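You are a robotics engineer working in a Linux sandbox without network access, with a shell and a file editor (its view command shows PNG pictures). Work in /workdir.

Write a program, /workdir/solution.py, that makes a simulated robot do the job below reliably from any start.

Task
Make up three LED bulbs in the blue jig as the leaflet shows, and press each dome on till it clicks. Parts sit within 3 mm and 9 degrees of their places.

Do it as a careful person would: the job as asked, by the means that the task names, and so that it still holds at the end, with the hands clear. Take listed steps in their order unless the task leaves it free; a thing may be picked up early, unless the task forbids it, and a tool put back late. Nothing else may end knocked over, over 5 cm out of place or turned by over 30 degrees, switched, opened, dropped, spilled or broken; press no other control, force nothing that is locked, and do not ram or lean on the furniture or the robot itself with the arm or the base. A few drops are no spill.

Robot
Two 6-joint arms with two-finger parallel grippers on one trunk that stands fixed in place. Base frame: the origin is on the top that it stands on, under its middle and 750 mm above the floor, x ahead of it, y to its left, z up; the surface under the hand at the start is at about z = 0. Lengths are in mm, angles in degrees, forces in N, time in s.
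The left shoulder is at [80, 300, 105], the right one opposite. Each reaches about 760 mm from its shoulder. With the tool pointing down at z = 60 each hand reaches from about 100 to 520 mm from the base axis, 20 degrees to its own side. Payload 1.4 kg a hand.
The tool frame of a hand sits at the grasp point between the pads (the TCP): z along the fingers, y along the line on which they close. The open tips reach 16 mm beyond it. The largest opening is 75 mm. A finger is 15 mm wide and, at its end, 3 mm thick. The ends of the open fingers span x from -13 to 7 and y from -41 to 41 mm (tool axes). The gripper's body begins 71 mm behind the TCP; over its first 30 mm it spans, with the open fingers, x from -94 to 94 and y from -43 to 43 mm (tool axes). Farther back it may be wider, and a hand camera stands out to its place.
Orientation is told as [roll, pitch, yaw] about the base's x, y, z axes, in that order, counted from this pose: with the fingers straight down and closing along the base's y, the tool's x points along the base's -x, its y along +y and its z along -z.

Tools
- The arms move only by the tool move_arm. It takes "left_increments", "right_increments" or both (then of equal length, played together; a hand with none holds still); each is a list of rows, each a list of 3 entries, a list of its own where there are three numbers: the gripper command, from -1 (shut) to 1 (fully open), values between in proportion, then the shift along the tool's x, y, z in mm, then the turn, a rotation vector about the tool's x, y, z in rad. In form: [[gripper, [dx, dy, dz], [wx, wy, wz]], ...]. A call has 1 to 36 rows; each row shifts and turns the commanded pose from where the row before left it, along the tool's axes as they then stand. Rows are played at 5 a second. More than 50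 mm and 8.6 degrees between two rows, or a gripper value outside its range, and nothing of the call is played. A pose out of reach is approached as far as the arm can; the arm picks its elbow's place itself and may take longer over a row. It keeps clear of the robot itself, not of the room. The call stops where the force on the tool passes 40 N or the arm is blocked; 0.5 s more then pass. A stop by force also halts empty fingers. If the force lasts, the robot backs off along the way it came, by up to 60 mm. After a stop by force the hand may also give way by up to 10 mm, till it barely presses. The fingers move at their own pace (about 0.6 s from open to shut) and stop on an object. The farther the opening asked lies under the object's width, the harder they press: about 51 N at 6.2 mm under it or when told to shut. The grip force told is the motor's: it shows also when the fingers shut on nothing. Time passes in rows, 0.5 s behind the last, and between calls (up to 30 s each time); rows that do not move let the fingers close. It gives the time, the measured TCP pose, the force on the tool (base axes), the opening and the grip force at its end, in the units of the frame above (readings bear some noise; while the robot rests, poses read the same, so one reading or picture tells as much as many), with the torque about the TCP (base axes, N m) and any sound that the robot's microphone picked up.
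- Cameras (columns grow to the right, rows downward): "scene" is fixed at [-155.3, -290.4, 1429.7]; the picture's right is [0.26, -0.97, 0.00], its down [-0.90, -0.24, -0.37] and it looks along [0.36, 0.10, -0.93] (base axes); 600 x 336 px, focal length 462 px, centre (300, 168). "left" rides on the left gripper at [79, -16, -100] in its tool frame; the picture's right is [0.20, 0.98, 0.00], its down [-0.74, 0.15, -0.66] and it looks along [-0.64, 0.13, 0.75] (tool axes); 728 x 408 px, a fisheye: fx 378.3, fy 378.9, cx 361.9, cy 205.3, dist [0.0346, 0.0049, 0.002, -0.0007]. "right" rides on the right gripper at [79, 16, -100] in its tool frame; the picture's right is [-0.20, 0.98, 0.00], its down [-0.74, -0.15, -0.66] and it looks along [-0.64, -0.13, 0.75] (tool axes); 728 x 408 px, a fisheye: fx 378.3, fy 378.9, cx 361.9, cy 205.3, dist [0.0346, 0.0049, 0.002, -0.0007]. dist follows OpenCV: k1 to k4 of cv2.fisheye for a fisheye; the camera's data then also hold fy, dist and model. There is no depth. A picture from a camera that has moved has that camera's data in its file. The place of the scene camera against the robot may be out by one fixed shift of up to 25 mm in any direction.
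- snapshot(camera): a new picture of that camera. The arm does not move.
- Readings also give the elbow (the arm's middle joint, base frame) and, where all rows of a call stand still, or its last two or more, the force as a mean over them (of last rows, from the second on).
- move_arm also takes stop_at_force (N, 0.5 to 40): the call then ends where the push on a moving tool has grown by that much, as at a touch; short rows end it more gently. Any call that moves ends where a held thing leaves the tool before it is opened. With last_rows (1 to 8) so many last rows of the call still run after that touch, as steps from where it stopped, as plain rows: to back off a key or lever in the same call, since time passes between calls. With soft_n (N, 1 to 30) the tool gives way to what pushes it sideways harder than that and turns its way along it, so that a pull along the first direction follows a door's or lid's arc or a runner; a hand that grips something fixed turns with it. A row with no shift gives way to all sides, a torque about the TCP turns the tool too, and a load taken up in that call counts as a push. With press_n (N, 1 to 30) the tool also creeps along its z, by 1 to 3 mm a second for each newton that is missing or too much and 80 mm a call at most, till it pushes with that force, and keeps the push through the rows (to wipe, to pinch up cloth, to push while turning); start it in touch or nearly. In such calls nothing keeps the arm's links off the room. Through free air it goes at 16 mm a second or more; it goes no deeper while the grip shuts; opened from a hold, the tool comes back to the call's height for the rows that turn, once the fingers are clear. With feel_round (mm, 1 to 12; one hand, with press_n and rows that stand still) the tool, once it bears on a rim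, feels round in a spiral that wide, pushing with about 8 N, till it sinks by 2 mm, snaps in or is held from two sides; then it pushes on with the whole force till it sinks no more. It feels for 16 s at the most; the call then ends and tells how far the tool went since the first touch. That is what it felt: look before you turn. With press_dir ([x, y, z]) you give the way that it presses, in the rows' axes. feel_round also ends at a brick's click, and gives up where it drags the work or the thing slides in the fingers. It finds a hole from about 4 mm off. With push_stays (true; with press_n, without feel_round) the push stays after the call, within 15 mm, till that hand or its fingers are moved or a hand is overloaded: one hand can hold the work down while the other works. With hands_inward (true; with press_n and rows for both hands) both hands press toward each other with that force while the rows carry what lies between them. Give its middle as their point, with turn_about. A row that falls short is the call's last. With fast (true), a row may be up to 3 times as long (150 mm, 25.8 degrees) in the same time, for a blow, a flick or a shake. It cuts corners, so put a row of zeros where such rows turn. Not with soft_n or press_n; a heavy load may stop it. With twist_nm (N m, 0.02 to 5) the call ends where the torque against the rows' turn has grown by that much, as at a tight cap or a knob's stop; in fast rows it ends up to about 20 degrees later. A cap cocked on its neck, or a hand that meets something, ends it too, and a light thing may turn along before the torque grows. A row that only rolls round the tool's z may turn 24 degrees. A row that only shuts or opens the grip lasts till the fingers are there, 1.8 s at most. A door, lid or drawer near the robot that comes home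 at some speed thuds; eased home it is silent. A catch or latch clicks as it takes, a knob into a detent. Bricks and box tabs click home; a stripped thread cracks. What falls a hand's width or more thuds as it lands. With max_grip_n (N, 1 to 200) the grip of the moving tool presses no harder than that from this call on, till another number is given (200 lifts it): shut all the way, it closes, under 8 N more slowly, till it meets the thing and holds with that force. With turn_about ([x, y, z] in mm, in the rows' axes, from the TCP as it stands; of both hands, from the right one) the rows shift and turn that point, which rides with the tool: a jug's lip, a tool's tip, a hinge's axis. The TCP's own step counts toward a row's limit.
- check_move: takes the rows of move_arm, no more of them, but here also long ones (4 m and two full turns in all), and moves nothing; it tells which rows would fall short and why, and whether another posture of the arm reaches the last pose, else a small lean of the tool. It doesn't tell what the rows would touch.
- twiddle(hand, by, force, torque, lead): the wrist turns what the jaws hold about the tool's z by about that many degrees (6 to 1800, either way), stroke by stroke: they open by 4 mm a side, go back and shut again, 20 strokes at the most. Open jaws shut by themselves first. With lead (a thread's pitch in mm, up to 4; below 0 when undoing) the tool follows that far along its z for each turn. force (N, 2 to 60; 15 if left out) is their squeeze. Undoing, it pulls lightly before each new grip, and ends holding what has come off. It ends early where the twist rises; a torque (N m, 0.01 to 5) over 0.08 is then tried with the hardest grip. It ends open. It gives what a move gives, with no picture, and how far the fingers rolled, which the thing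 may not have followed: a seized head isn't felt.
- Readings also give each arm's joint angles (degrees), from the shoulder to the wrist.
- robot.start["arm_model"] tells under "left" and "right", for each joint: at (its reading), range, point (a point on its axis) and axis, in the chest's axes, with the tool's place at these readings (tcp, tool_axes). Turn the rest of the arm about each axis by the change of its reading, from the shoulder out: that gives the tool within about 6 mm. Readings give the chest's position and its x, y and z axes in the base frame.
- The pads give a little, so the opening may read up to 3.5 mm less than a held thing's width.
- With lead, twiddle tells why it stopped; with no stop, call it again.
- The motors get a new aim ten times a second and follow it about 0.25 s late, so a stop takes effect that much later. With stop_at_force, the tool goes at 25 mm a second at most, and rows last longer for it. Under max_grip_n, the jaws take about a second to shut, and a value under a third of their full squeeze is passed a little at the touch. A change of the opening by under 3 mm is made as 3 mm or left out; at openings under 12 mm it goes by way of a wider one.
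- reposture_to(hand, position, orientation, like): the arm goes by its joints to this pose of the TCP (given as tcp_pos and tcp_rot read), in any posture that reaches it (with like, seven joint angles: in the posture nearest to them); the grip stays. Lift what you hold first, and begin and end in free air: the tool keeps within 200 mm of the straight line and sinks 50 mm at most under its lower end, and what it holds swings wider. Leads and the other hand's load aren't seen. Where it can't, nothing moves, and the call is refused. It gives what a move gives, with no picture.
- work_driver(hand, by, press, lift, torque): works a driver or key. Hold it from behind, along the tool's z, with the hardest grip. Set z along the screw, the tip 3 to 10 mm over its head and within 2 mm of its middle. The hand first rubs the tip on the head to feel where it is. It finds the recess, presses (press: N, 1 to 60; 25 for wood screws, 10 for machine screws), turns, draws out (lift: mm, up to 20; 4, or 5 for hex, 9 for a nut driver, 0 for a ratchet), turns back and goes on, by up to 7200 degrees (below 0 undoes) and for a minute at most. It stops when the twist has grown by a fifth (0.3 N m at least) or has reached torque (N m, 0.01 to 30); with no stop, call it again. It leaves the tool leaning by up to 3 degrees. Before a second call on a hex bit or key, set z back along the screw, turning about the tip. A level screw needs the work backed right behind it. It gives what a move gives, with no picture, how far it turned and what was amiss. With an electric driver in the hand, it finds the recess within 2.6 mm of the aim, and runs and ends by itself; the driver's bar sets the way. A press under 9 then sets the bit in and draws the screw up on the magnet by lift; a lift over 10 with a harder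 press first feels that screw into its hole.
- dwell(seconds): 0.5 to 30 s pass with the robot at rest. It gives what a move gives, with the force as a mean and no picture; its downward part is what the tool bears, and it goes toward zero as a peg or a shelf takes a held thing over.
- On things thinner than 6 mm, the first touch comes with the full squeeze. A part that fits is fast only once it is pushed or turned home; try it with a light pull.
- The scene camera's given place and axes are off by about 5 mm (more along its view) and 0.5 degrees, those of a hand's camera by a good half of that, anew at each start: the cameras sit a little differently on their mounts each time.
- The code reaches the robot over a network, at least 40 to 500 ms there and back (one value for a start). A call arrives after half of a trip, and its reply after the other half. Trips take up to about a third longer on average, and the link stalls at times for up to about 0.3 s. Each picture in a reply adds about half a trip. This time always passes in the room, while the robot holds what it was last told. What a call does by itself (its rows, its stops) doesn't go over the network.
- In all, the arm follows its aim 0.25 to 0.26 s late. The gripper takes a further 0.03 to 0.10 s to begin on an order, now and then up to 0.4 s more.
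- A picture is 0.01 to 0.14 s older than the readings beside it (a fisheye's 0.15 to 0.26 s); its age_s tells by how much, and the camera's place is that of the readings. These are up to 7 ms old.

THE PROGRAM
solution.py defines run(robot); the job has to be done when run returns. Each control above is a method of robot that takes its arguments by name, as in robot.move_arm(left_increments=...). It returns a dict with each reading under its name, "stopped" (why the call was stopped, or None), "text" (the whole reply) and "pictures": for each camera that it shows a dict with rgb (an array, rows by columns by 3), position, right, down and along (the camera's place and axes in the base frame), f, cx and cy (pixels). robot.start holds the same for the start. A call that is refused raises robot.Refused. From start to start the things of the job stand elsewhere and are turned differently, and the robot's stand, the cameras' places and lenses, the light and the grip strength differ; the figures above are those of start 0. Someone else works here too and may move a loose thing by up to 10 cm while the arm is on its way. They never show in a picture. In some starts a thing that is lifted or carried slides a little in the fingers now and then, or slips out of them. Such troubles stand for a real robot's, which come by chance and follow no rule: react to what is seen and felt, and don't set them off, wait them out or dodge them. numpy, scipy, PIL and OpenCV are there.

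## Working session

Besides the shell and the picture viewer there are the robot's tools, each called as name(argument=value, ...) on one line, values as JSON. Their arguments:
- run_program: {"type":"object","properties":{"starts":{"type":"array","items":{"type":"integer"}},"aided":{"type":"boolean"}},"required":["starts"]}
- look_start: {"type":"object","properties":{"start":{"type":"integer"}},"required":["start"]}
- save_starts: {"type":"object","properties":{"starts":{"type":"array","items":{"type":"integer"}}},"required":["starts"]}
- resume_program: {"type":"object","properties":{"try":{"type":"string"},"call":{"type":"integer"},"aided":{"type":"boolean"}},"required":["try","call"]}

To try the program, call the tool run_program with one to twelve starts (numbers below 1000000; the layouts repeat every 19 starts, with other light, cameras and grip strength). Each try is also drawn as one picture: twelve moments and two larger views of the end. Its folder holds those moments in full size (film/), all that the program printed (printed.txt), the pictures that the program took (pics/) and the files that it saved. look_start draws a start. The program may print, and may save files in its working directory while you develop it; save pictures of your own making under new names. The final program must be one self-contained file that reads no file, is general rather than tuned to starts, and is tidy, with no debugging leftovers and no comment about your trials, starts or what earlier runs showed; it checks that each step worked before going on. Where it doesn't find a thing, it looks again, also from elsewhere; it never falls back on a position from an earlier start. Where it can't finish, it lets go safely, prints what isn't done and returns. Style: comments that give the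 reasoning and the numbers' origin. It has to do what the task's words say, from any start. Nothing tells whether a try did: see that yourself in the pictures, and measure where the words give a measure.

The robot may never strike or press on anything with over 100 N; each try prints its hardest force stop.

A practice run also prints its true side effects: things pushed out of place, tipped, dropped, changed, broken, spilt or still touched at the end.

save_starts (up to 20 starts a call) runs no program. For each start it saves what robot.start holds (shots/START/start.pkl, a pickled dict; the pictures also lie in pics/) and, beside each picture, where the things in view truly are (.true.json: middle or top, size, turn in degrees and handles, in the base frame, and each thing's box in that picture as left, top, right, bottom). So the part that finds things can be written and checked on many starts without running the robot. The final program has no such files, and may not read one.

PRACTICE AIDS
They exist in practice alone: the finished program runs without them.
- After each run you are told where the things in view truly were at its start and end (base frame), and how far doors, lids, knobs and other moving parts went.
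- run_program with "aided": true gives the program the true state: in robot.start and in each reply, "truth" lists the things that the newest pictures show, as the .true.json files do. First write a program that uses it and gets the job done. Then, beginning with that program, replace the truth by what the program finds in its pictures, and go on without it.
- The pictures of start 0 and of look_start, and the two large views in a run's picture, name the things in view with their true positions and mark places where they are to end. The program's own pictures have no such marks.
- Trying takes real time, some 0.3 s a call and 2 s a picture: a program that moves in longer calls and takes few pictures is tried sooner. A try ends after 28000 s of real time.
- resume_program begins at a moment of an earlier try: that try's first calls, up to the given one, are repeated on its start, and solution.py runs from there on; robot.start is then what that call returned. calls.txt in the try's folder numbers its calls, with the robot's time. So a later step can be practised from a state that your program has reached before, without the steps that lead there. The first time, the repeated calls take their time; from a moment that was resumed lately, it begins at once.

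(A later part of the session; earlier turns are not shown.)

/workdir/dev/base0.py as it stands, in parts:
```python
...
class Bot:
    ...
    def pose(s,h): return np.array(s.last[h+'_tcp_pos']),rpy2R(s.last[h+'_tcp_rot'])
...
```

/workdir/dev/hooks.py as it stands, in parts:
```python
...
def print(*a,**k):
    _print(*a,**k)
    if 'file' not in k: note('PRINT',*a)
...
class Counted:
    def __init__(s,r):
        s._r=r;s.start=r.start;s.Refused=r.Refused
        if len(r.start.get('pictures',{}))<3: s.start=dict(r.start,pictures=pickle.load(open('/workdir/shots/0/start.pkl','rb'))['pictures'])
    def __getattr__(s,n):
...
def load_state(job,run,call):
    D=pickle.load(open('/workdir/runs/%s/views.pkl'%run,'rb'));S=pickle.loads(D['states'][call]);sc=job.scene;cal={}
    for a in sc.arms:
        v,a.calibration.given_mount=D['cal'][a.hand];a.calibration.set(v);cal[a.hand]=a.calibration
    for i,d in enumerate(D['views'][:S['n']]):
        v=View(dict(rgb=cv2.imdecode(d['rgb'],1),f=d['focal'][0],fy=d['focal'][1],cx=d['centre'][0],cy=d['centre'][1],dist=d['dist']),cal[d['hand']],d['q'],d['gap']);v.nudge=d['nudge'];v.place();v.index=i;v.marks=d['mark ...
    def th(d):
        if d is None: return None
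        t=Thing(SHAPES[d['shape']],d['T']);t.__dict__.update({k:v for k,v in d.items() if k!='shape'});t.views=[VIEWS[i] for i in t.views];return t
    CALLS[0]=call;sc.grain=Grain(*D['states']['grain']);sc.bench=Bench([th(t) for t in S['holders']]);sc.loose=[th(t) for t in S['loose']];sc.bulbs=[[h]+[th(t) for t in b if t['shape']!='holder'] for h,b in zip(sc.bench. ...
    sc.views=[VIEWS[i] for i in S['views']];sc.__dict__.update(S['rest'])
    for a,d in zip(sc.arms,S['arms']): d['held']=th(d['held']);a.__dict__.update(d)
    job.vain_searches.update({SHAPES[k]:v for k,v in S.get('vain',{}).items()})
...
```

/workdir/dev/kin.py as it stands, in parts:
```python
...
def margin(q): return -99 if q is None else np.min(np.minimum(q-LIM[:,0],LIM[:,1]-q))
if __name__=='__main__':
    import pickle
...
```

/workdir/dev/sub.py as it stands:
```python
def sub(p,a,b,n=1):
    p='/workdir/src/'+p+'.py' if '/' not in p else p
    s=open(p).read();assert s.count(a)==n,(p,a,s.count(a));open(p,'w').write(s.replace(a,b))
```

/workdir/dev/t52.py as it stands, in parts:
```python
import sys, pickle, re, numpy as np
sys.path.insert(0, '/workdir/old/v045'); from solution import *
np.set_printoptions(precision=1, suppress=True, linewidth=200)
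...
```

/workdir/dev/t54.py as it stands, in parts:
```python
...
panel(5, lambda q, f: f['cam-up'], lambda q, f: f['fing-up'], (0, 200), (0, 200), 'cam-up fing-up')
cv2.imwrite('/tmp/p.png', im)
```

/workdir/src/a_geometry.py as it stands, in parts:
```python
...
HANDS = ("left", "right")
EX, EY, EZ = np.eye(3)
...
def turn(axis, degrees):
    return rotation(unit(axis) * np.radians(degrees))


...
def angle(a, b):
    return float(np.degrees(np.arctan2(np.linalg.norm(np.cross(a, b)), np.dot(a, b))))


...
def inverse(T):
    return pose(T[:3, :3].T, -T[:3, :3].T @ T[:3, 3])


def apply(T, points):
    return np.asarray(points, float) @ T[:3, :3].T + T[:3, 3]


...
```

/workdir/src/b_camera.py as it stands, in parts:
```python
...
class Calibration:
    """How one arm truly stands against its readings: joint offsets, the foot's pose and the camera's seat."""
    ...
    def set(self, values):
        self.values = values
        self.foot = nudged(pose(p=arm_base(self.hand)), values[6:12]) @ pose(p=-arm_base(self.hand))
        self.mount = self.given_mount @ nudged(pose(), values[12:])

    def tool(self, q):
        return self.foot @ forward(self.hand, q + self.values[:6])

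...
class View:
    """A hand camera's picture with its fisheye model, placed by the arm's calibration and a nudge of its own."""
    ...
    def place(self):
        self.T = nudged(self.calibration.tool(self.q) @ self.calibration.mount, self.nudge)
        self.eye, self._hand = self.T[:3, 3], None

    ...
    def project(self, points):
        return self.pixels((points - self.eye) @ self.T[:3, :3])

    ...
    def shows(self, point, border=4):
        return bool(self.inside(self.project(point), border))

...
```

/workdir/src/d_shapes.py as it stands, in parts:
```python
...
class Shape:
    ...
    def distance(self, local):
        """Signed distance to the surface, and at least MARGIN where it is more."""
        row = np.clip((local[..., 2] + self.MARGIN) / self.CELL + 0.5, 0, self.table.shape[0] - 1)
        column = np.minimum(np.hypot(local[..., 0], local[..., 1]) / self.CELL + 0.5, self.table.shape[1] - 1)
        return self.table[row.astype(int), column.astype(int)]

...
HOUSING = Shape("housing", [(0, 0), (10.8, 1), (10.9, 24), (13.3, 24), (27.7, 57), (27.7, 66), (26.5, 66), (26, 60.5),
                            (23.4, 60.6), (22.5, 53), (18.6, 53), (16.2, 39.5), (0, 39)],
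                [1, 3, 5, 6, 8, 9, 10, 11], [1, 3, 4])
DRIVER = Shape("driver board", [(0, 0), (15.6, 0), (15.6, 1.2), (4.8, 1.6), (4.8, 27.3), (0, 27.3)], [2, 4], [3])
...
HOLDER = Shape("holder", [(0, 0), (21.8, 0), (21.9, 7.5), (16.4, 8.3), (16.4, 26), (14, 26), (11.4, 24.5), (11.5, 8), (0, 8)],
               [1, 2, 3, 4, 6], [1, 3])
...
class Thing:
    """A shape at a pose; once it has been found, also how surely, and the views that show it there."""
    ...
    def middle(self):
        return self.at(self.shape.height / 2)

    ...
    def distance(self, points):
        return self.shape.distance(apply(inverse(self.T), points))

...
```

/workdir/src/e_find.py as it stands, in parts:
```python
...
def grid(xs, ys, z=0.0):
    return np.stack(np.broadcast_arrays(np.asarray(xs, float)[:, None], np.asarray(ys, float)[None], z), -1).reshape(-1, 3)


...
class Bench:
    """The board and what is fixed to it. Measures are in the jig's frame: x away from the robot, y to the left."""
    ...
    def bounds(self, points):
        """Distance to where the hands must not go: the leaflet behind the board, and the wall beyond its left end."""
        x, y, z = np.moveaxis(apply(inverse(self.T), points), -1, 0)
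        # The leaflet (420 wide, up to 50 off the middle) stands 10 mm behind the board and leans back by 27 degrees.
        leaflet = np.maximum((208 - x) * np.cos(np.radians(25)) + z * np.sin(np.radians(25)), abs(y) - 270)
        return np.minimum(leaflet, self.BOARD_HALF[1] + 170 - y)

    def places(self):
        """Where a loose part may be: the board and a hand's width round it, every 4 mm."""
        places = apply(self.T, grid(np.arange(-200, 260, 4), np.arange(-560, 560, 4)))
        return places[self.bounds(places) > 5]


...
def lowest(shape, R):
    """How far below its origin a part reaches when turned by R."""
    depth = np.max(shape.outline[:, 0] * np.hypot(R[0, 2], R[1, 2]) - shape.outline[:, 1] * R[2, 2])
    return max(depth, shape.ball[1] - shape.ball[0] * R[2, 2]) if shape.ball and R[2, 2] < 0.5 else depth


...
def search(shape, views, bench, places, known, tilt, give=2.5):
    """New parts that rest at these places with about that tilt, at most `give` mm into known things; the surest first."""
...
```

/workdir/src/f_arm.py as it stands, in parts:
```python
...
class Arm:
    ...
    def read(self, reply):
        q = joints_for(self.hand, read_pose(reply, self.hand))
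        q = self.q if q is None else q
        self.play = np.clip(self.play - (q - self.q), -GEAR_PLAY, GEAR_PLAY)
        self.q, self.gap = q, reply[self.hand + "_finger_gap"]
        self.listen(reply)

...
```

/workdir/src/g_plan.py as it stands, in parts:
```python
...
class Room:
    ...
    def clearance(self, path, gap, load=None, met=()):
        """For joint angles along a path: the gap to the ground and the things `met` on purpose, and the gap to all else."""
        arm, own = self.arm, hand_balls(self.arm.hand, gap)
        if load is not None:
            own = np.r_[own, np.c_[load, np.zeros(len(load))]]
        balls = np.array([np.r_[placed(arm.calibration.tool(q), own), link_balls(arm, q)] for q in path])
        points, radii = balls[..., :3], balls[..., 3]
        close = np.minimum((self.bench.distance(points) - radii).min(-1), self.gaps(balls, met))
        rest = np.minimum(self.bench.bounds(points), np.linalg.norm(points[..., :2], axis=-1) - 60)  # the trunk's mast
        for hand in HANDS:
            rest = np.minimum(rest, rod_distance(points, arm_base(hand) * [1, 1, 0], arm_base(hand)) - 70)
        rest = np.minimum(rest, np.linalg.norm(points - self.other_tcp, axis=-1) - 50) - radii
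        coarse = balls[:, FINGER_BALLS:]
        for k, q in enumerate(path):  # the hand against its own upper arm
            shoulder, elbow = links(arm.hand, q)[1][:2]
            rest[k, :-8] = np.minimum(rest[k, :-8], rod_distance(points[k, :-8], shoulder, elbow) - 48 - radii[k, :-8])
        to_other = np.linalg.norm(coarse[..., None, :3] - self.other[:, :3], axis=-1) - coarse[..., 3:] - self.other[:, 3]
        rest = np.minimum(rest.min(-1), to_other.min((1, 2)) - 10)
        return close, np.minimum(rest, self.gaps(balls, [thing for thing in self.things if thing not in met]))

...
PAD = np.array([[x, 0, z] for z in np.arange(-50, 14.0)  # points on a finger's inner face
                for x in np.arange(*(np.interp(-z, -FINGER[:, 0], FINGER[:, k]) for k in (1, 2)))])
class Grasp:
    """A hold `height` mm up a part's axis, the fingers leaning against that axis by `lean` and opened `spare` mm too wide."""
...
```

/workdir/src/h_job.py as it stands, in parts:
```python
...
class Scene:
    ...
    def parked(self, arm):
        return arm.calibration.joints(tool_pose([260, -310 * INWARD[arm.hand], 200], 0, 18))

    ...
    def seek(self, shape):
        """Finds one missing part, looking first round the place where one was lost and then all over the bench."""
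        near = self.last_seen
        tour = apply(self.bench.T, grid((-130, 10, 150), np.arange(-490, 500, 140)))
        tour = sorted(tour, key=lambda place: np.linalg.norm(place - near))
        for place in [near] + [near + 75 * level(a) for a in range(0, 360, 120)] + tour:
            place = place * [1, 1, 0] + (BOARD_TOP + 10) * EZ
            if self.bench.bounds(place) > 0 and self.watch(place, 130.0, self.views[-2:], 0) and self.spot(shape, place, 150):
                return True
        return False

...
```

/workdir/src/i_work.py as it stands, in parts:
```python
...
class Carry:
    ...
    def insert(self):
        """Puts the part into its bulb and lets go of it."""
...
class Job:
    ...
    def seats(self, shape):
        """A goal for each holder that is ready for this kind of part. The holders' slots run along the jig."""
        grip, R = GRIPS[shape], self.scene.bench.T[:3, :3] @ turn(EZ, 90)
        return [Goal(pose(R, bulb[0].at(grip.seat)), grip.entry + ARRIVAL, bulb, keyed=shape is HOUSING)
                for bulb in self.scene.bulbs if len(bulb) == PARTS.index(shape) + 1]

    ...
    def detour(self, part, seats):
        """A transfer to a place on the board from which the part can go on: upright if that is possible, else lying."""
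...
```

View /workdir/runs/050_start62/film.png

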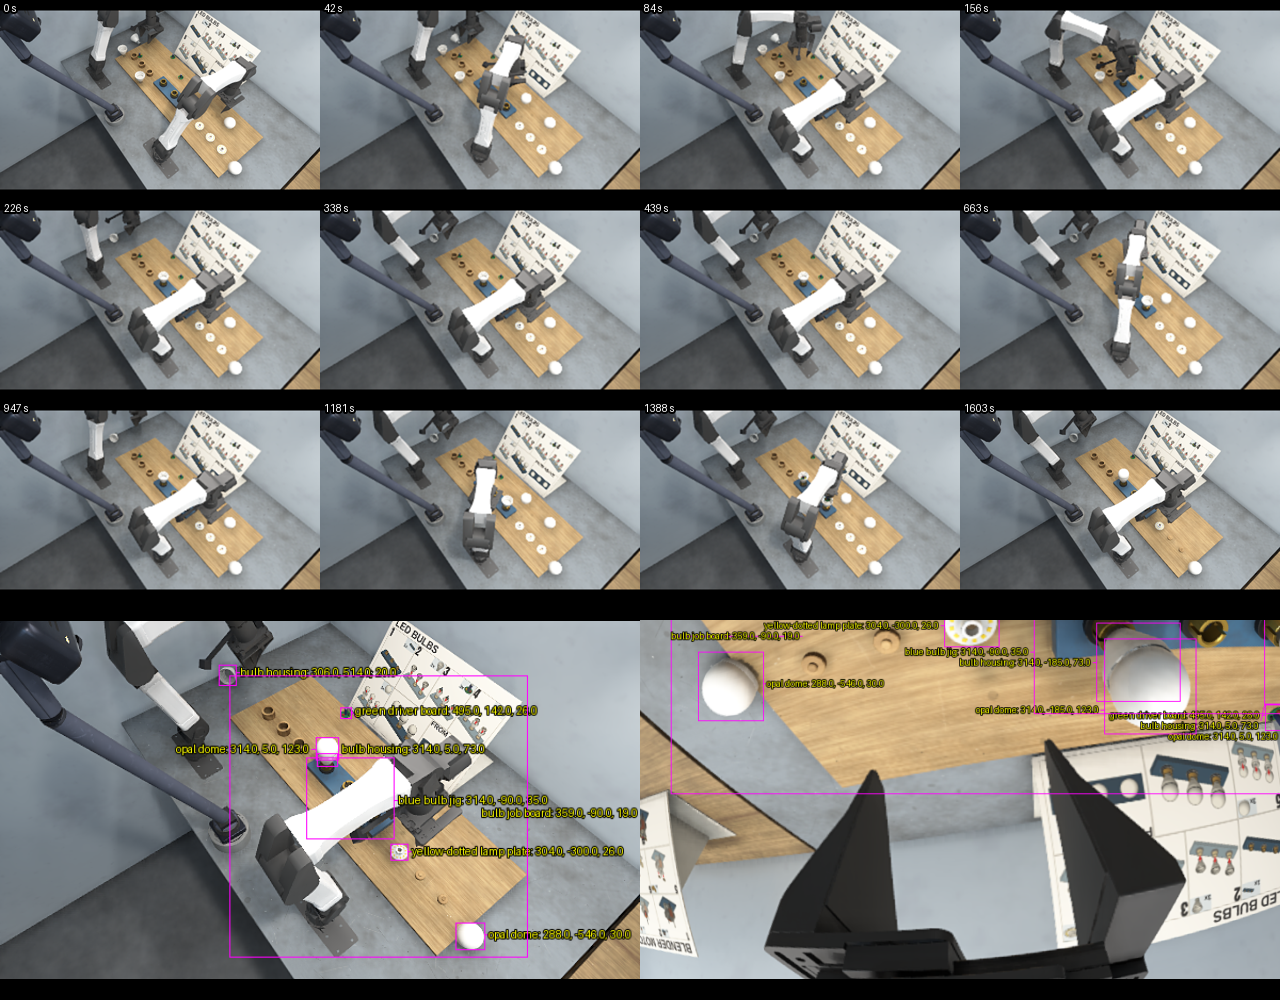

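```bash
cd /workdir && cat dev/lib.py | head -40 && cat > dev/t58.py <<'EOF'
import sys, pickle, numpy as np, cv2
sys.path.insert(0, '/workdir/old/v045'); from solution import *
def load(run):
    D = pickle.load(open('/workdir/runs/%s/views.pkl' % run, 'rb')); cal = {}
    start = pickle.load(open('/workdir/shots/0/start.pkl', 'rb'))
    for h in HANDS:
        c = Calibration(h, start); v, c.given_mount = D['cal'][h]; c.set(v); cal[h] = c
    V = []
    for d in D['views']:
        v = View(dict(rgb=cv2.imdecode(d['rgb'], 1), f=d['focal'][0], fy=d['focal'][1], cx=d['centre'][0], cy=d['centre'][1], dist=d['dist']), cal[d['hand']], d['q'], d['gap']); v.nudge = d['nudge']; v.place(); V.append(v)
    S = pickle.loads(D['states'][min(k for k in D['states'] if k != 'grain')])
    return V, Bench([Thing(HOLDER, t['T']) for t in S['holders']]), cal
if __name__ == '__main__':
    rows = []
    for run in sys.argv[1:]:
        V, b, cal = load(run)
        P = np.stack(np.meshgrid(np.arange(300, -300, -2.0), np.arange(760, 360, -2.0), [0.0], indexing='ij'), -1)[:, :, 0]
        W = apply(b.T, P.reshape(-1, 3)); cand = []
        probe = apply(b.T, grid(np.arange(-200, 200, 20), [630], 0))
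        for v in V[:25]:
            if v.hand != 'left': continue
            n = sum(bool(v.shows(p)) for p in probe)
            cand.append((n, v))
        tiles = []
        for n, v in sorted(cand, key=lambda c: -c[0])[:3]:
            px = v.project(W); px = px[0] if isinstance(px, tuple) else px
            m = px.reshape(P.shape[0], P.shape[1], 2).astype(np.float32)
            t = cv2.remap(v.rgb[..., ::-1].copy(), m[..., 0], m[..., 1], cv2.INTER_LINEAR)
            for y in (440, 610, 650, 700):
                u = int((760 - y) / 2); t[::12, u] = (0, 0, 255); cv2.putText(t, str(y), (u - 10, 10), 0, 0.3, (0, 0, 255))
            tiles.append(t)
        rows.append(np.hstack(tiles))
    im = np.vstack([np.hstack(rows[i:i + 2]) for i in range(0, len(rows), 2)])
    cv2.imwrite('/tmp/p.png', cv2.resize(im, None, fx=1.4, fy=1.4))
EOF
python3 dev/t58.py 049_start112 049_start60 050_start108 050_start73
```

```text
import glob,pickle,sys,time
for _f in sorted(glob.glob('/workdir/src/*.py')): exec(compile(open(_f).read(),_f,'exec'))
note=lambda *a:print(*a);checkpoint=lambda j:None
np.set_printoptions(precision=2,suppress=True,linewidth=200)
PLAY=np.array([.15,.02,.03,.04,.04,.04])
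def load(path,names=None):
    import re,os
    L=pickle.load(open(path,'rb'));st=pickle.load(open('/workdir/shots/%d/start.pkl'%int(re.search(r'start(\d+)',path).group(1)),'rb'))
    cal={h:Calibration(h,st) for h in HANDS};V=[];prev={}
    for e in L:
        h=e['cam'];q=(joints_for(h,read_pose(e['read'],h))+joints_for(h,camera_pose(e['pic'])@inverse(cal[h].given_mount)))/2
        q0,p0=prev.get(h,(q,0));p=np.clip(p0-(q-q0),-PLAY,PLAY);prev[h]=(q,p)
        if names and e['name'] not in names: continue
        v=View(e['pic'],cal[h],q+p,e['read'][h+'_finger_gap']);v.name=e['name'];v.truth=e['truth'];V.append(v)
    return V,cal
def loadcal(run,names=None):
    V,cal=load(f'/workdir/runs/{run}/log.pkl');c,N=pickle.load(open(f'/workdir/runs/{run}/cal.pkl','rb'))
    for h in HANDS: cal[h].set(c[h])
    for v,n in zip(V,N): v.nudge=n;v.place()
    return [v for v in V if not names or v.name in names],cal
def alltruth(V):
    out={}
    for v in V:
        for t in v.truth or []: out[(t['name'],tuple(t['centre']))]=t
    return list(out.values())
def mosaic(V,z=12,f=lambda v:v.rgb,res=1.):
    xs,ys=np.meshgrid(np.arange(600,100,-res),np.arange(560,-720,-res),indexing='ij');G=np.stack([xs,ys,0*xs+z],-1);S=[]
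    for v in V:
        uv=v.project(G);im=sample(f(v).astype(np.float32),uv);ok=v.inside(uv)&(np.linalg.norm(G-v.eye,axis=-1)<400)&(sample(v.rgb,uv).max(-1)>70);im[~ok]=np.nan;S.append(im)
    import warnings;warnings.simplefilter('ignore')
    return np.nan_to_num(np.nanmedian(S,0)).astype(np.uint8)
def views_of(run):
    D=pickle.load(open(f'/workdir/runs/{run}/views.pkl','rb'));cal={}
    for h,(x,m) in D['cal'].items():
        c=cal[h]=Calibration.__new__(Calibration);c.hand=h;c.given_mount=m;c.set(x)
    V=[]
    for i,d in enumerate(D['views']):
        v=View(dict(rgb=d['rgb'] if d['rgb'].ndim==3 else cv2.imdecode(d['rgb'],1),f=d['focal'][0],fy=d['focal'][1],cx=d['centre'][0],cy=d['centre'][1],dist=d['dist']),cal[d['hand']],d['q'],d['gap']);v.nudge=d['nudge'];v.place();v.truth=d.get('truth');v.call=d.get('call');v.index=i;V.append(v)
    return V,cal,D
def tile(ims,cols,out='/workdir/v/a.png'):
```

View /tmp/p.png

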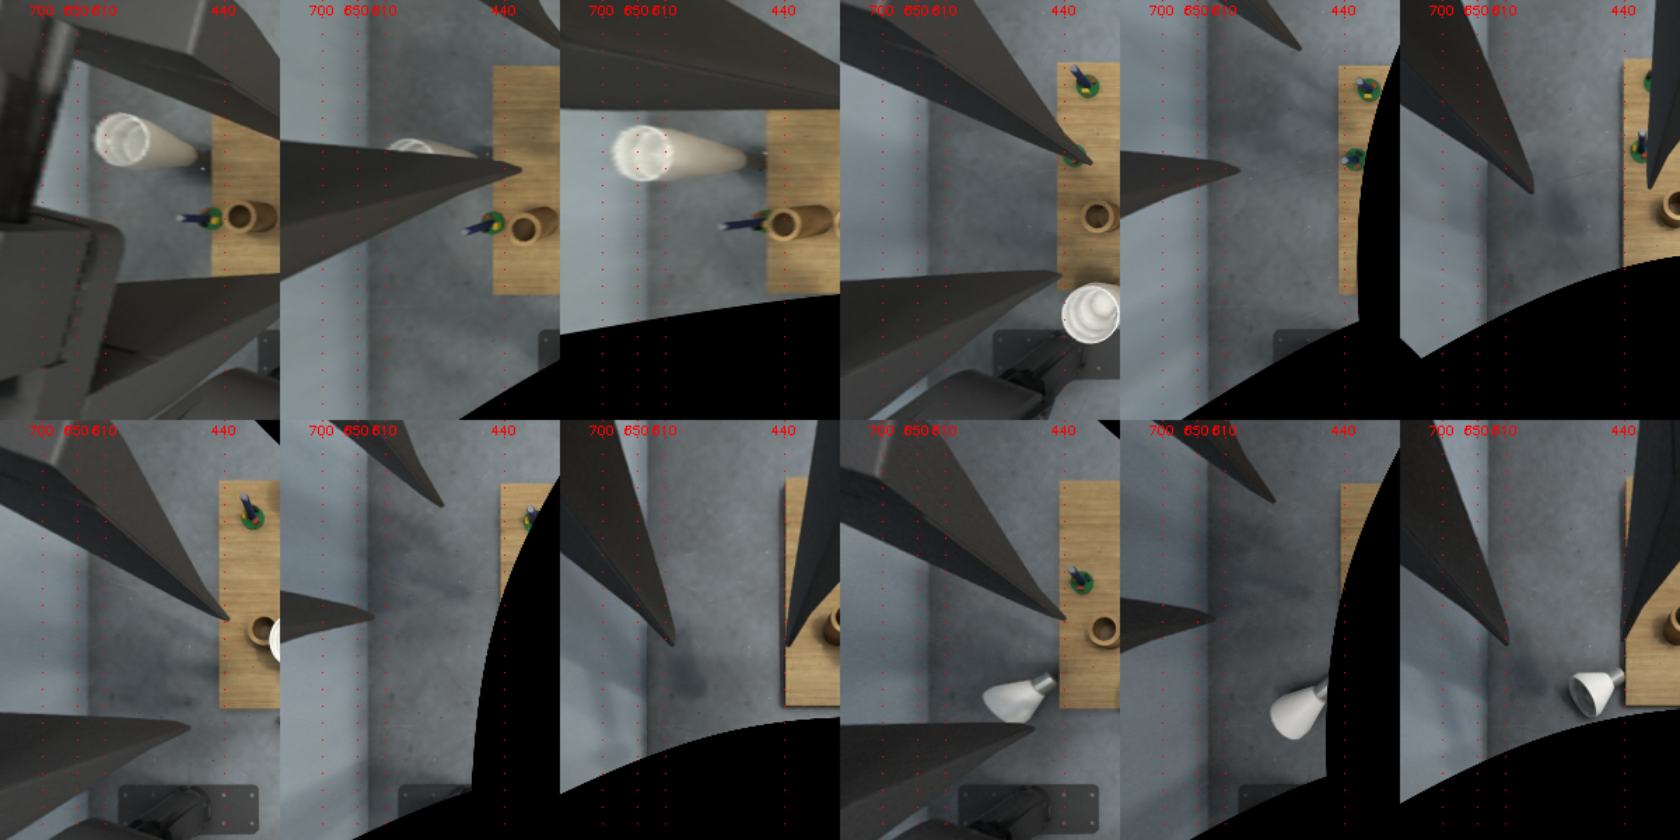

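```bash
cd /workdir && nproc && free -m | head -2 && cat > dev/t59.py <<'EOF'
"""Can parts near the wall be taken? python3 dev/t59.py WALL"""
exec(open('/workdir/dev/lib.py').read())
note = lambda *a: None
from multiprocessing import Pool
class R:
    start = pickle.load(open('/workdir/shots/0/start.pkl', 'rb'))
def make(jig):
    job = Job(R); sc = job.scene
    sc.bench = Bench([Thing(HOLDER, pose(p=[jig[0], jig[1] + y, 32])) for y in (95, 0, -95)])
    sc.bulbs = [[h] for h in sc.bench.holders]
    for a in sc.arms: a.q = a.command = sc.parked(a)
    return job
def case(k):
    wall, k = k
    def bounds(self, points):
        x, y, z = np.moveaxis(apply(inverse(self.T), points), -1, 0)
        leaflet = np.maximum((208 - x) * np.cos(np.radians(25)) + z * np.sin(np.radians(25)), abs(y) - 270)
        return np.minimum(leaflet, wall - y)
    Bench.bounds = bounds
    rng = np.random.default_rng(k)
    jig = [(314, -90), (314, -190), (264, -90), (264, 10)][k % 4]
    job = make(jig); sc = job.scene
    h = rng.uniform(0, 360); Rm = turn(EZ, h) @ turn(EY, 74)
    gap = [0, 0, 15, 40][k // 4 % 4]
    T = pose(Rm, [jig[0] + rng.uniform(-60, 120), 0, lowest(HOUSING, Rm)])
    T[1, 3] += jig[1] + 635 - gap - apply(T, HOUSING.skin)[:, 1].max()
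    part = Thing(HOUSING, T); sc.loose = [part]
    plan = job.detour(part, job.seats(HOUSING))
    return k, jig, gap, round(h), part.middle.round(), None if plan is None else (round(plan.cost), plan.grasp.lean, plan.grasp.height, round(angle(plan.part_at[:3, 2], EZ)))
if __name__ == '__main__':
    with Pool(4) as P:
        for wall in map(float, sys.argv[1:]):
            res = P.map(case, [(wall, k) for k in range(32)], 1)
            print('wall', wall, sum(r[-1] is not None for r in res))
            for r in sorted(res, key=lambda r: (r[2], r[3])): print('  ', *r[1:])
EOF
time OMP_NUM_THREADS=1 python3 dev/t59.py 630
```

```text
2
               total        used        free      shared  buff/cache   available
Mem:            3984         353        2630          13        1234        3631
wall 630.0 28
   (264, 10) 0 31 [274. 605.  20.] (12, 120, 15.0, 74)
   (264, -90) 0 94 [255. 506.  20.] (21, -110, 15.0, 74)
   (314, -90) 0 101 [331. 505.  20.] (20, -110, 15.0, 74)
   (264, -90) 0 132 [219. 503.  20.] (18, -90, 15.0, 74)
   (264, -90) 0 144 [308. 504.  20.] (17, -90, 15.0, 74)
   (264, 10) 0 151 [343. 605.  20.] (16, -90, 15.0, 74)
   (314, -190) 0 184 [393. 419.  20.] None
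   (264, -90) 0 194 [235. 524.  20.] None
   (314, -90) 0 204 [303. 523.  20.] None
   (264, 10) 0 225 [343. 616.  20.] (18, -30, 56.0, 0)
   (314, -90) 0 229 [282. 514.  20.] (18, -30, 56.0, 0)
   (264, 10) 0 250 [309. 612.  20.] (10, -30, 56.0, 0)
   (314, -190) 0 281 [369. 411.  20.] (9, 40, 56.0, 0)
   (314, -190) 0 290 [410. 411.  20.] (8, 40, 56.0, 0)
   (314, -190) 0 304 [301. 413.  20.] (8, 50, 56.0, 0)
   (314, -90) 0 340 [376. 524.  20.] None
   (264, 10) 15 46 [316. 588.  20.] (13, 120, 56.0, 74)
   (314, -190) 15 58 [271. 387.  20.] (14, 120, 56.0, 74)
   (314, -90) 15 118 [417. 487.  20.] (17, -110, 56.0, 74)
   (314, -90) 15 119 [312. 487.  20.] (16, 120, 56.0, 74)
   (264, -90) 15 177 [215. 501.  20.] (28, -80, 15.0, 74)
   (264, 10) 15 251 [250. 596.  20.] (10, -30, 56.0, 0)
   (314, -190) 15 313 [327. 400.  20.] (7, 50, 56.0, 0)
   (264, -90) 15 344 [272. 510.  20.] (35, 50, 56.0, 0)
   (314, -190) 40 18 [375. 369.  20.] (5, 100, 56.0, 74)
   (264, -90) 40 85 [284. 466.  20.] (8, 110, 56.0, 74)
   (314, -90) 40 90 [424. 466.  20.] (8, 120, 56.0, 74)
   (264, 10) 40 249 [340. 572.  20.] (10, -30, 56.0, 0)
   (264, -90) 40 299 [284. 472.  20.] (8, 60, 56.0, 0)
   (314, -90) 40 307 [432. 474.  20.] (8, 60, 56.0, 0)
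   (314, -190) 40 311 [429. 375.  20.] (8, 60, 56.0, 0)
   (264, 10) 40 325 [242. 579.  20.] (8, 60, 56.0, 0)
real	1m27.696s
user	2m51.807s
sys	0m0.119s
```

```bash
cd /workdir && python3 - <<'EOF'
import sys; sys.path.insert(0, 'dev')
from sub import sub
s = open('src/e_find.py').read()
if 'wall_spare' not in s:
    sub('e_find', '    def bounds(self, points):', '    def bounds(self, points, wall_spare=0.0):')
    sub('e_find', 'return np.minimum(leaflet, self.BOARD_HALF[1] + 170 - y)', 'return np.minimum(leaflet, self.BOARD_HALF[1] + 190 - wall_spare - y)  # the wall is 195 mm from the board')
    sub('e_find', '''the board and a hand's width round it, every 4 mm."""
        places = apply(self.T, grid(np.arange(-200, 260, 4), np.arange(-560, 560, 4)))''', '''the board, and round it as far as a part may be moved and roll, every 4 mm."""
        places = apply(self.T, grid(np.arange(-240, 260, 4), np.arange(-600, 630, 4)))''')
    sub('g_plan', '''        rest = np.minimum(self.bench.bounds(points), np.linalg.norm(points[..., :2], axis=-1) - 60)  # the trunk's mast
''', '''        rest = self.bench.bounds(points, 0.45 * radii)  # the bigger a ball, the rougher it is; the fingers may go close
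        rest = np.minimum(rest, np.linalg.norm(points[..., :2], axis=-1) - 60)  # the trunk's mast
''')
    sub('h_job', 'np.arange(-490, 500, 140)', 'np.linspace(-490, 530, 8)')
EOF
sed -n '/^def scan/,/^def best_apart/p;/^def search/,/^def overlap/p' src/e_find.py; sed -n '/^HOUSING/,/^PARTS/p' src/d_shapes.py; cat > dev/t60.py <<'EOF'
exec(open('/workdir/dev/lib.py').read())
for h in (18, 22):
    for lean in range(-110, 140, 10):
        g = Grasp(DRIVER, h, lean, 18)
        P = apply(g.tool(pose(), 0), PAD)
        # how far the pad's outline stays from the board and the small components, seen along the closing line
        far = np.concatenate([apply(g.tool(pose(), 0), PAD + y * EY) for y in np.arange(8, 16, 1.0)])
        print(h, lean, g.sound, 'margin %.1f' % DRIVER.distance(far[far[:, 2] < 14]).min() if (far[:, 2] < 14).any() else '')
EOF
python3 dev/t60.py | column -c 160
```

```text
def scan(shape, R, views, origins):
    """How well the pictures bear out the edges of a shape, turned by R, at each of these neighbouring origins."""
    thing = Thing(shape, pose(R, origins.mean(0)))
    total, weight = np.zeros(len(origins)), np.full(len(origins), 0.2)
    for view in nearest_views(views, thing, 4):
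        points, tangents = thing.contour(view, 9.0)
        if len(points) < 8:
            continue
        along = view.project(points + 0.1 * tangents) - view.project(points)
        layer = np.round(np.arctan2(along[:, 0], -along[:, 1]) / (np.pi / 8)).astype(int) % 8
        uv = view.project(points + (origins - thing.T[:3, 3])[:, None])
        seen = view.inside(uv)
        u, v = np.moveaxis((uv / 2 + 0.5).astype(int) * seen[..., None], -1, 0)
        seen &= view.hand_mask()[2 * v, 2 * u] == 0
        total += np.mean(view.edge_map()[layer, v, u] * seen, 1) / 255
        weight += seen.mean(1)
    return total / weight


def guesses(shape, R, views, origins):
    """The best of these origins in each square of 48 mm, as (score, thing)."""
    squares, found = origins[:, 0] // 48 * 1000 + origins[:, 1] // 48, []
    for square in np.unique(squares):
        members = origins[squares == square]
        scores = scan(shape, R, views, members)
        found.append((scores.max(), Thing(shape, pose(R, members[scores.argmax()]))))
    return found


def best_apart(scored, count):
def search(shape, views, bench, places, known, tilt, give=2.5):
    """New parts that rest at these places with about that tilt, at most `give` mm into known things; the surest first."""
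    for thing in known:
        if thing not in bench.stands:
            places = places[np.linalg.norm(places[:, :2] - thing.middle[:2], axis=1) > thing.shape.radius]
    turns = [turn(EZ, a) @ turn(EY, tilt) for a in (range(0, 360, 15) if tilt % 180 else [0])]
    height = LOOKS[shape][2]
    places = places * [1, 1, 0] + (bench.ground(places) + lowest(shape, turns[0]) + height * turns[0][2, 2])[:, None] * EZ
    places = places[colour_share(shape, turns[0], views, places - height * turns[0][:, 2]) > (0.1 if tilt else 0.25)]
    scored = [pair for R in turns for pair in guesses(shape, R, views, places - height * R[:, 2])]
    found = []
    rated = [settle(thing, views, bench, known) for thing in best_apart(scored, 9)]
    for sure, thing in sorted(rated, key=lambda pair: -pair[0]):
        if sure > BORNE_OUT and not any(overlap(thing, other, give) for other in found + known):
            found.append(thing)
            thing.sure, thing.views = sure, list(views)
    return found


def settle(guess, views, bench, others):
    """Fits a guess; one that overhangs the board's edge may have tipped over it, so that is tried too."""
    tries, p = [guess], guess.T[:3, 3]
    if guess.tilt < 45 and abs(bench.off_board(p)) < guess.shape.outline[1, 0]:
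        outward = unit([bench.off_board(p + e) - bench.off_board(p - e) for e in np.eye(3)])
        for degrees in (14, 24, 34):
            R = turn(np.cross(EZ, outward), degrees)
            tries.append(Thing(guess.shape, pose(R, guess.middle - guess.shape.height / 2 * R[:, 2])))
            tries[-1].T[2, 3] = lowest(guess.shape, R)
    near = nearest_views(views, guess)
    for thing in tries:
        fit(thing, near, [5, 5, 3, 8, 8, 8], others, reaches=(10, 8, 6, 4, 3, 2, 2))
    # A plate also fits its own rim upside down, but then with its boss deep in the board.
    afloat = [bench.distance(apply(thing.T, thing.shape.skin)).min() > -5 for thing in tries]
    return max(((belief(thing, near, others) * ok, thing) for thing, ok in zip(tries, afloat)), key=lambda pair: pair[0])


def overlap(a, b, give):
HOUSING = Shape("housing", [(0, 0), (10.8, 1), (10.9, 24), (13.3, 24), (27.7, 57), (27.7, 66), (26.5, 66), (26, 60.5),
                            (23.4, 60.6), (22.5, 53), (18.6, 53), (16.2, 39.5), (0, 39)],
                [1, 3, 5, 6, 8, 9, 10, 11], [1, 3, 4])
DRIVER = Shape("driver board", [(0, 0), (15.6, 0), (15.6, 1.2), (4.8, 1.6), (4.8, 27.3), (0, 27.3)], [2, 4], [3])
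PLATE = Shape("lamp plate", [(0, 0), (22, 0), (22, 1.4), (8.9, 1.8), (9, 11.7), (5.5, 11.9), (5.5, 0.5), (0, 0.5)],
              [2, 4, 5], [3])
DOME = Shape("dome", [(0, 0), (25, 0), (25, 3.8), (0, 3.8)], [1], [], ball=(18.2, 28.4))
HOLDER = Shape("holder", [(0, 0), (21.8, 0), (21.9, 7.5), (16.4, 8.3), (16.4, 26), (14, 26), (11.4, 24.5), (11.5, 8), (0, 8)],
               [1, 2, 3, 4, 6], [1, 3])
CUP = Shape("cup", [(0, 0), (19, 0), (19, 25), (14, 25), (14, 0.5), (0, 0.5)], [2, 3], [1])
PEDESTAL = Shape("pedestal", [(0, 0), (13, 0), (13, 8), (0, 8)], [2], [1])
PARTS = (HOUSING, DRIVER, PLATE, DOME)  # in the leaflet's orderbash: column: command not found
Exception ignored on flushing sys.stdout:
BrokenPipeError: [Errno 32] Broken pipe
```

```bash
cd /workdir && grep -n "wall_spare\|0.45 \* radii\|linspace(-490" src/*.py | cut -c1-170; python3 dev/t60.py | paste - - - - | expand -t 28
```

```text
src/e_find.py:108:    def bounds(self, points, wall_spare=0.0):
src/e_find.py:113:        return np.minimum(leaflet, self.BOARD_HALF[1] + 190 - wall_spare - y)  # the wall is 195 mm from the board
src/g_plan.py:68:        rest = self.bench.bounds(points, 0.45 * radii)  # the bigger a ball, the rougher it is; the fingers may go close
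src/h_job.py:149:        tour = apply(self.bench.T, grid((-130, 10, 150), np.linspace(-490, 530, 8)))
18 -110 False margin -1.0   18 -100 False margin -1.0   18 -90 False margin -0.5    18 -80 False margin 0.8
18 -70 True margin 3.2      18 -60 True margin 3.2      18 -50 True margin 3.2      18 -40 True margin 3.2
18 -30 True margin 3.2      18 -20 True margin 3.2      18 -10 True margin 3.2      18 0 True 
18 10 True margin 3.2       18 20 True margin 3.2       18 30 True margin 3.2       18 40 True margin 3.2
18 50 True margin 3.2       18 60 True margin 3.2       18 70 True margin 3.2       18 80 True margin 3.2
18 90 True margin 3.2       18 100 True margin 3.2      18 110 True margin 3.2      18 120 False margin 0.4
18 130 False margin -0.8    22 -110 False margin -0.8   22 -100 False margin -0.5   22 -90 False margin -0.2
22 -80 True margin 3.5      22 -70 True margin 3.8      22 -60 True margin 6.0      22 -50 True margin 21.2
22 -40 True                 22 -30 True                 22 -20 True                 22 -10 True 
22 0 True                   22 10 True                  22 20 True                  22 30 True 
22 40 True                  22 50 True                  22 60 True                  22 70 True 
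22 80 True                  22 90 True margin 15.7      22 100 True margin 8.8      22 110 True margin 5.0
22 120 True margin 3.1      22 130 False margin -0.2                                
```

```bash
cd /workdir && python3 - <<'EOF'
import glob, re
# all grasps of lying drivers by the post in the dev logs: lean, height, finger gap
for f in sorted(glob.glob('runs/0[345]*/log.txt')):
    if int(f[5:8]) < 34: continue
    plan = None
    for l in open(f):
        m = re.search(r'PLAN driver board (\w+) ([\d.]+) lean (-?\d+) h ([\d.]+) \[.*?\] ([\d.]+)', l)
        if 'PLAN' in l: plan = m if m and float(m[5]) > 50 else None
        g = re.search(r'\] gap ([\d.]+) ([\d.]+)', l)
        if g and plan: print(plan[4], plan[3], 'gap', g[1], 'MISS' if abs(float(g[1]) - float(g[2]) + 1) > 4 else 'ok', f[5:8]); plan = None
EOF

```

```text
18.0 110 gap 8.4 ok 037
18.0 -80 gap 9.0 ok 037
18.0 130 gap 9.1 ok 037
18.0 90 gap 8.9 ok 037
18.0 110 gap 8.7 ok 038
18.0 -70 gap 9.1 ok 038
18.0 -100 gap 25.4 MISS 038
18.0 110 gap 8.8 ok 040
18.0 -70 gap 9.0 ok 040
0.6 100 gap 29.6 ok 040
18.0 80 gap 9.0 ok 040
18.0 110 gap 8.6 ok 040
18.0 -70 gap 8.6 ok 040
18.0 -70 gap 8.9 ok 042
0.6 -80 gap 29.4 ok 049
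0.6 -110 gap 29.2 ok 049
0.6 -70 gap 29.4 ok 049
0.6 -80 gap 29.6 ok 049
0.6 -80 gap 29.6 ok 049
0.6 100 gap 29.6 ok 049
18.0 -70 gap 8.6 ok 049
0.6 -110 gap 29.7 ok 050
18.0 -70 gap 24.6 MISS 050
18.0 -70 gap 8.7 ok 050
0.6 -110 gap 29.5 ok 050
18.0 -70 gap 24.7 MISS 050
18.0 -70 gap 24.7 MISS 050
0.6 -100 gap 29.3 ok 050
18.0 90 gap 8.9 ok 050
18.0 110 gap 9.0 ok 050
18.0 -70 gap 9.0 ok 050
18.0 110 gap 8.6 ok 050
18.0 90 gap 8.6 ok 050
0.6 -110 gap 29.6 ok 050
18.0 -70 gap 8.6 ok 050
```

```bash
cd /workdir; ls; ls src dev old; wc -l src/*.py
```

```text
dev
old
pics
runs
shots
solution.py
src
start0
v
dev:
ba.py
ba2.py
base0.py
base1.py
brief.py
build.sh
cam.py
cover.py
crop.py
e1.py
e2.py
e3.py
e30.py
e31.py
e4.py
e40.py
e41.py
e42.py
e5.py
e50.py
e6.py
e7.py
e8.py
e9.py
errfit.py
fake.py
hooks.py
jigstrip.py
kin.py
kin0.py
lib.py
lint.py
mont.py
off.py
plot.py
prof.py
show.py
sub.py
t1.py
t10.py
t11.py
t12.py
t13.py
t14.py
t15.py
t16.py
t17.py
t18.py
t2.py
t3.py
t30.py
t31.py
t32.py
t33.py
t34.py
t35.py
t36.py
t37.py
t38.py
t39.py
t4.py
t40.py
t41.py
t42.py
t43.py
t44.py
t45.py
t46.py
t47.py
t48.py
t49.py
t5.py
t50.py
t51.py
t52.py
t53.py
t54.py
t55.py
t56.py
t57.py
t58.py
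t59.py
t6.py
t60.py
t7.py
t8.py
t9.py

old:
src_025
v037
v042
v044_src
v045

src:
a_geometry.py
b_camera.py
c_calibrate.py
d_shapes.py
e_find.py
f_arm.py
g_plan.py
h_job.py
i_work.py
  183 src/a_geometry.py
  177 src/b_camera.py
  187 src/c_calibrate.py
  193 src/d_shapes.py
  241 src/e_find.py
  164 src/f_arm.py
  219 src/g_plan.py
  184 src/h_job.py
  365 src/i_work.py
 1913 total
```

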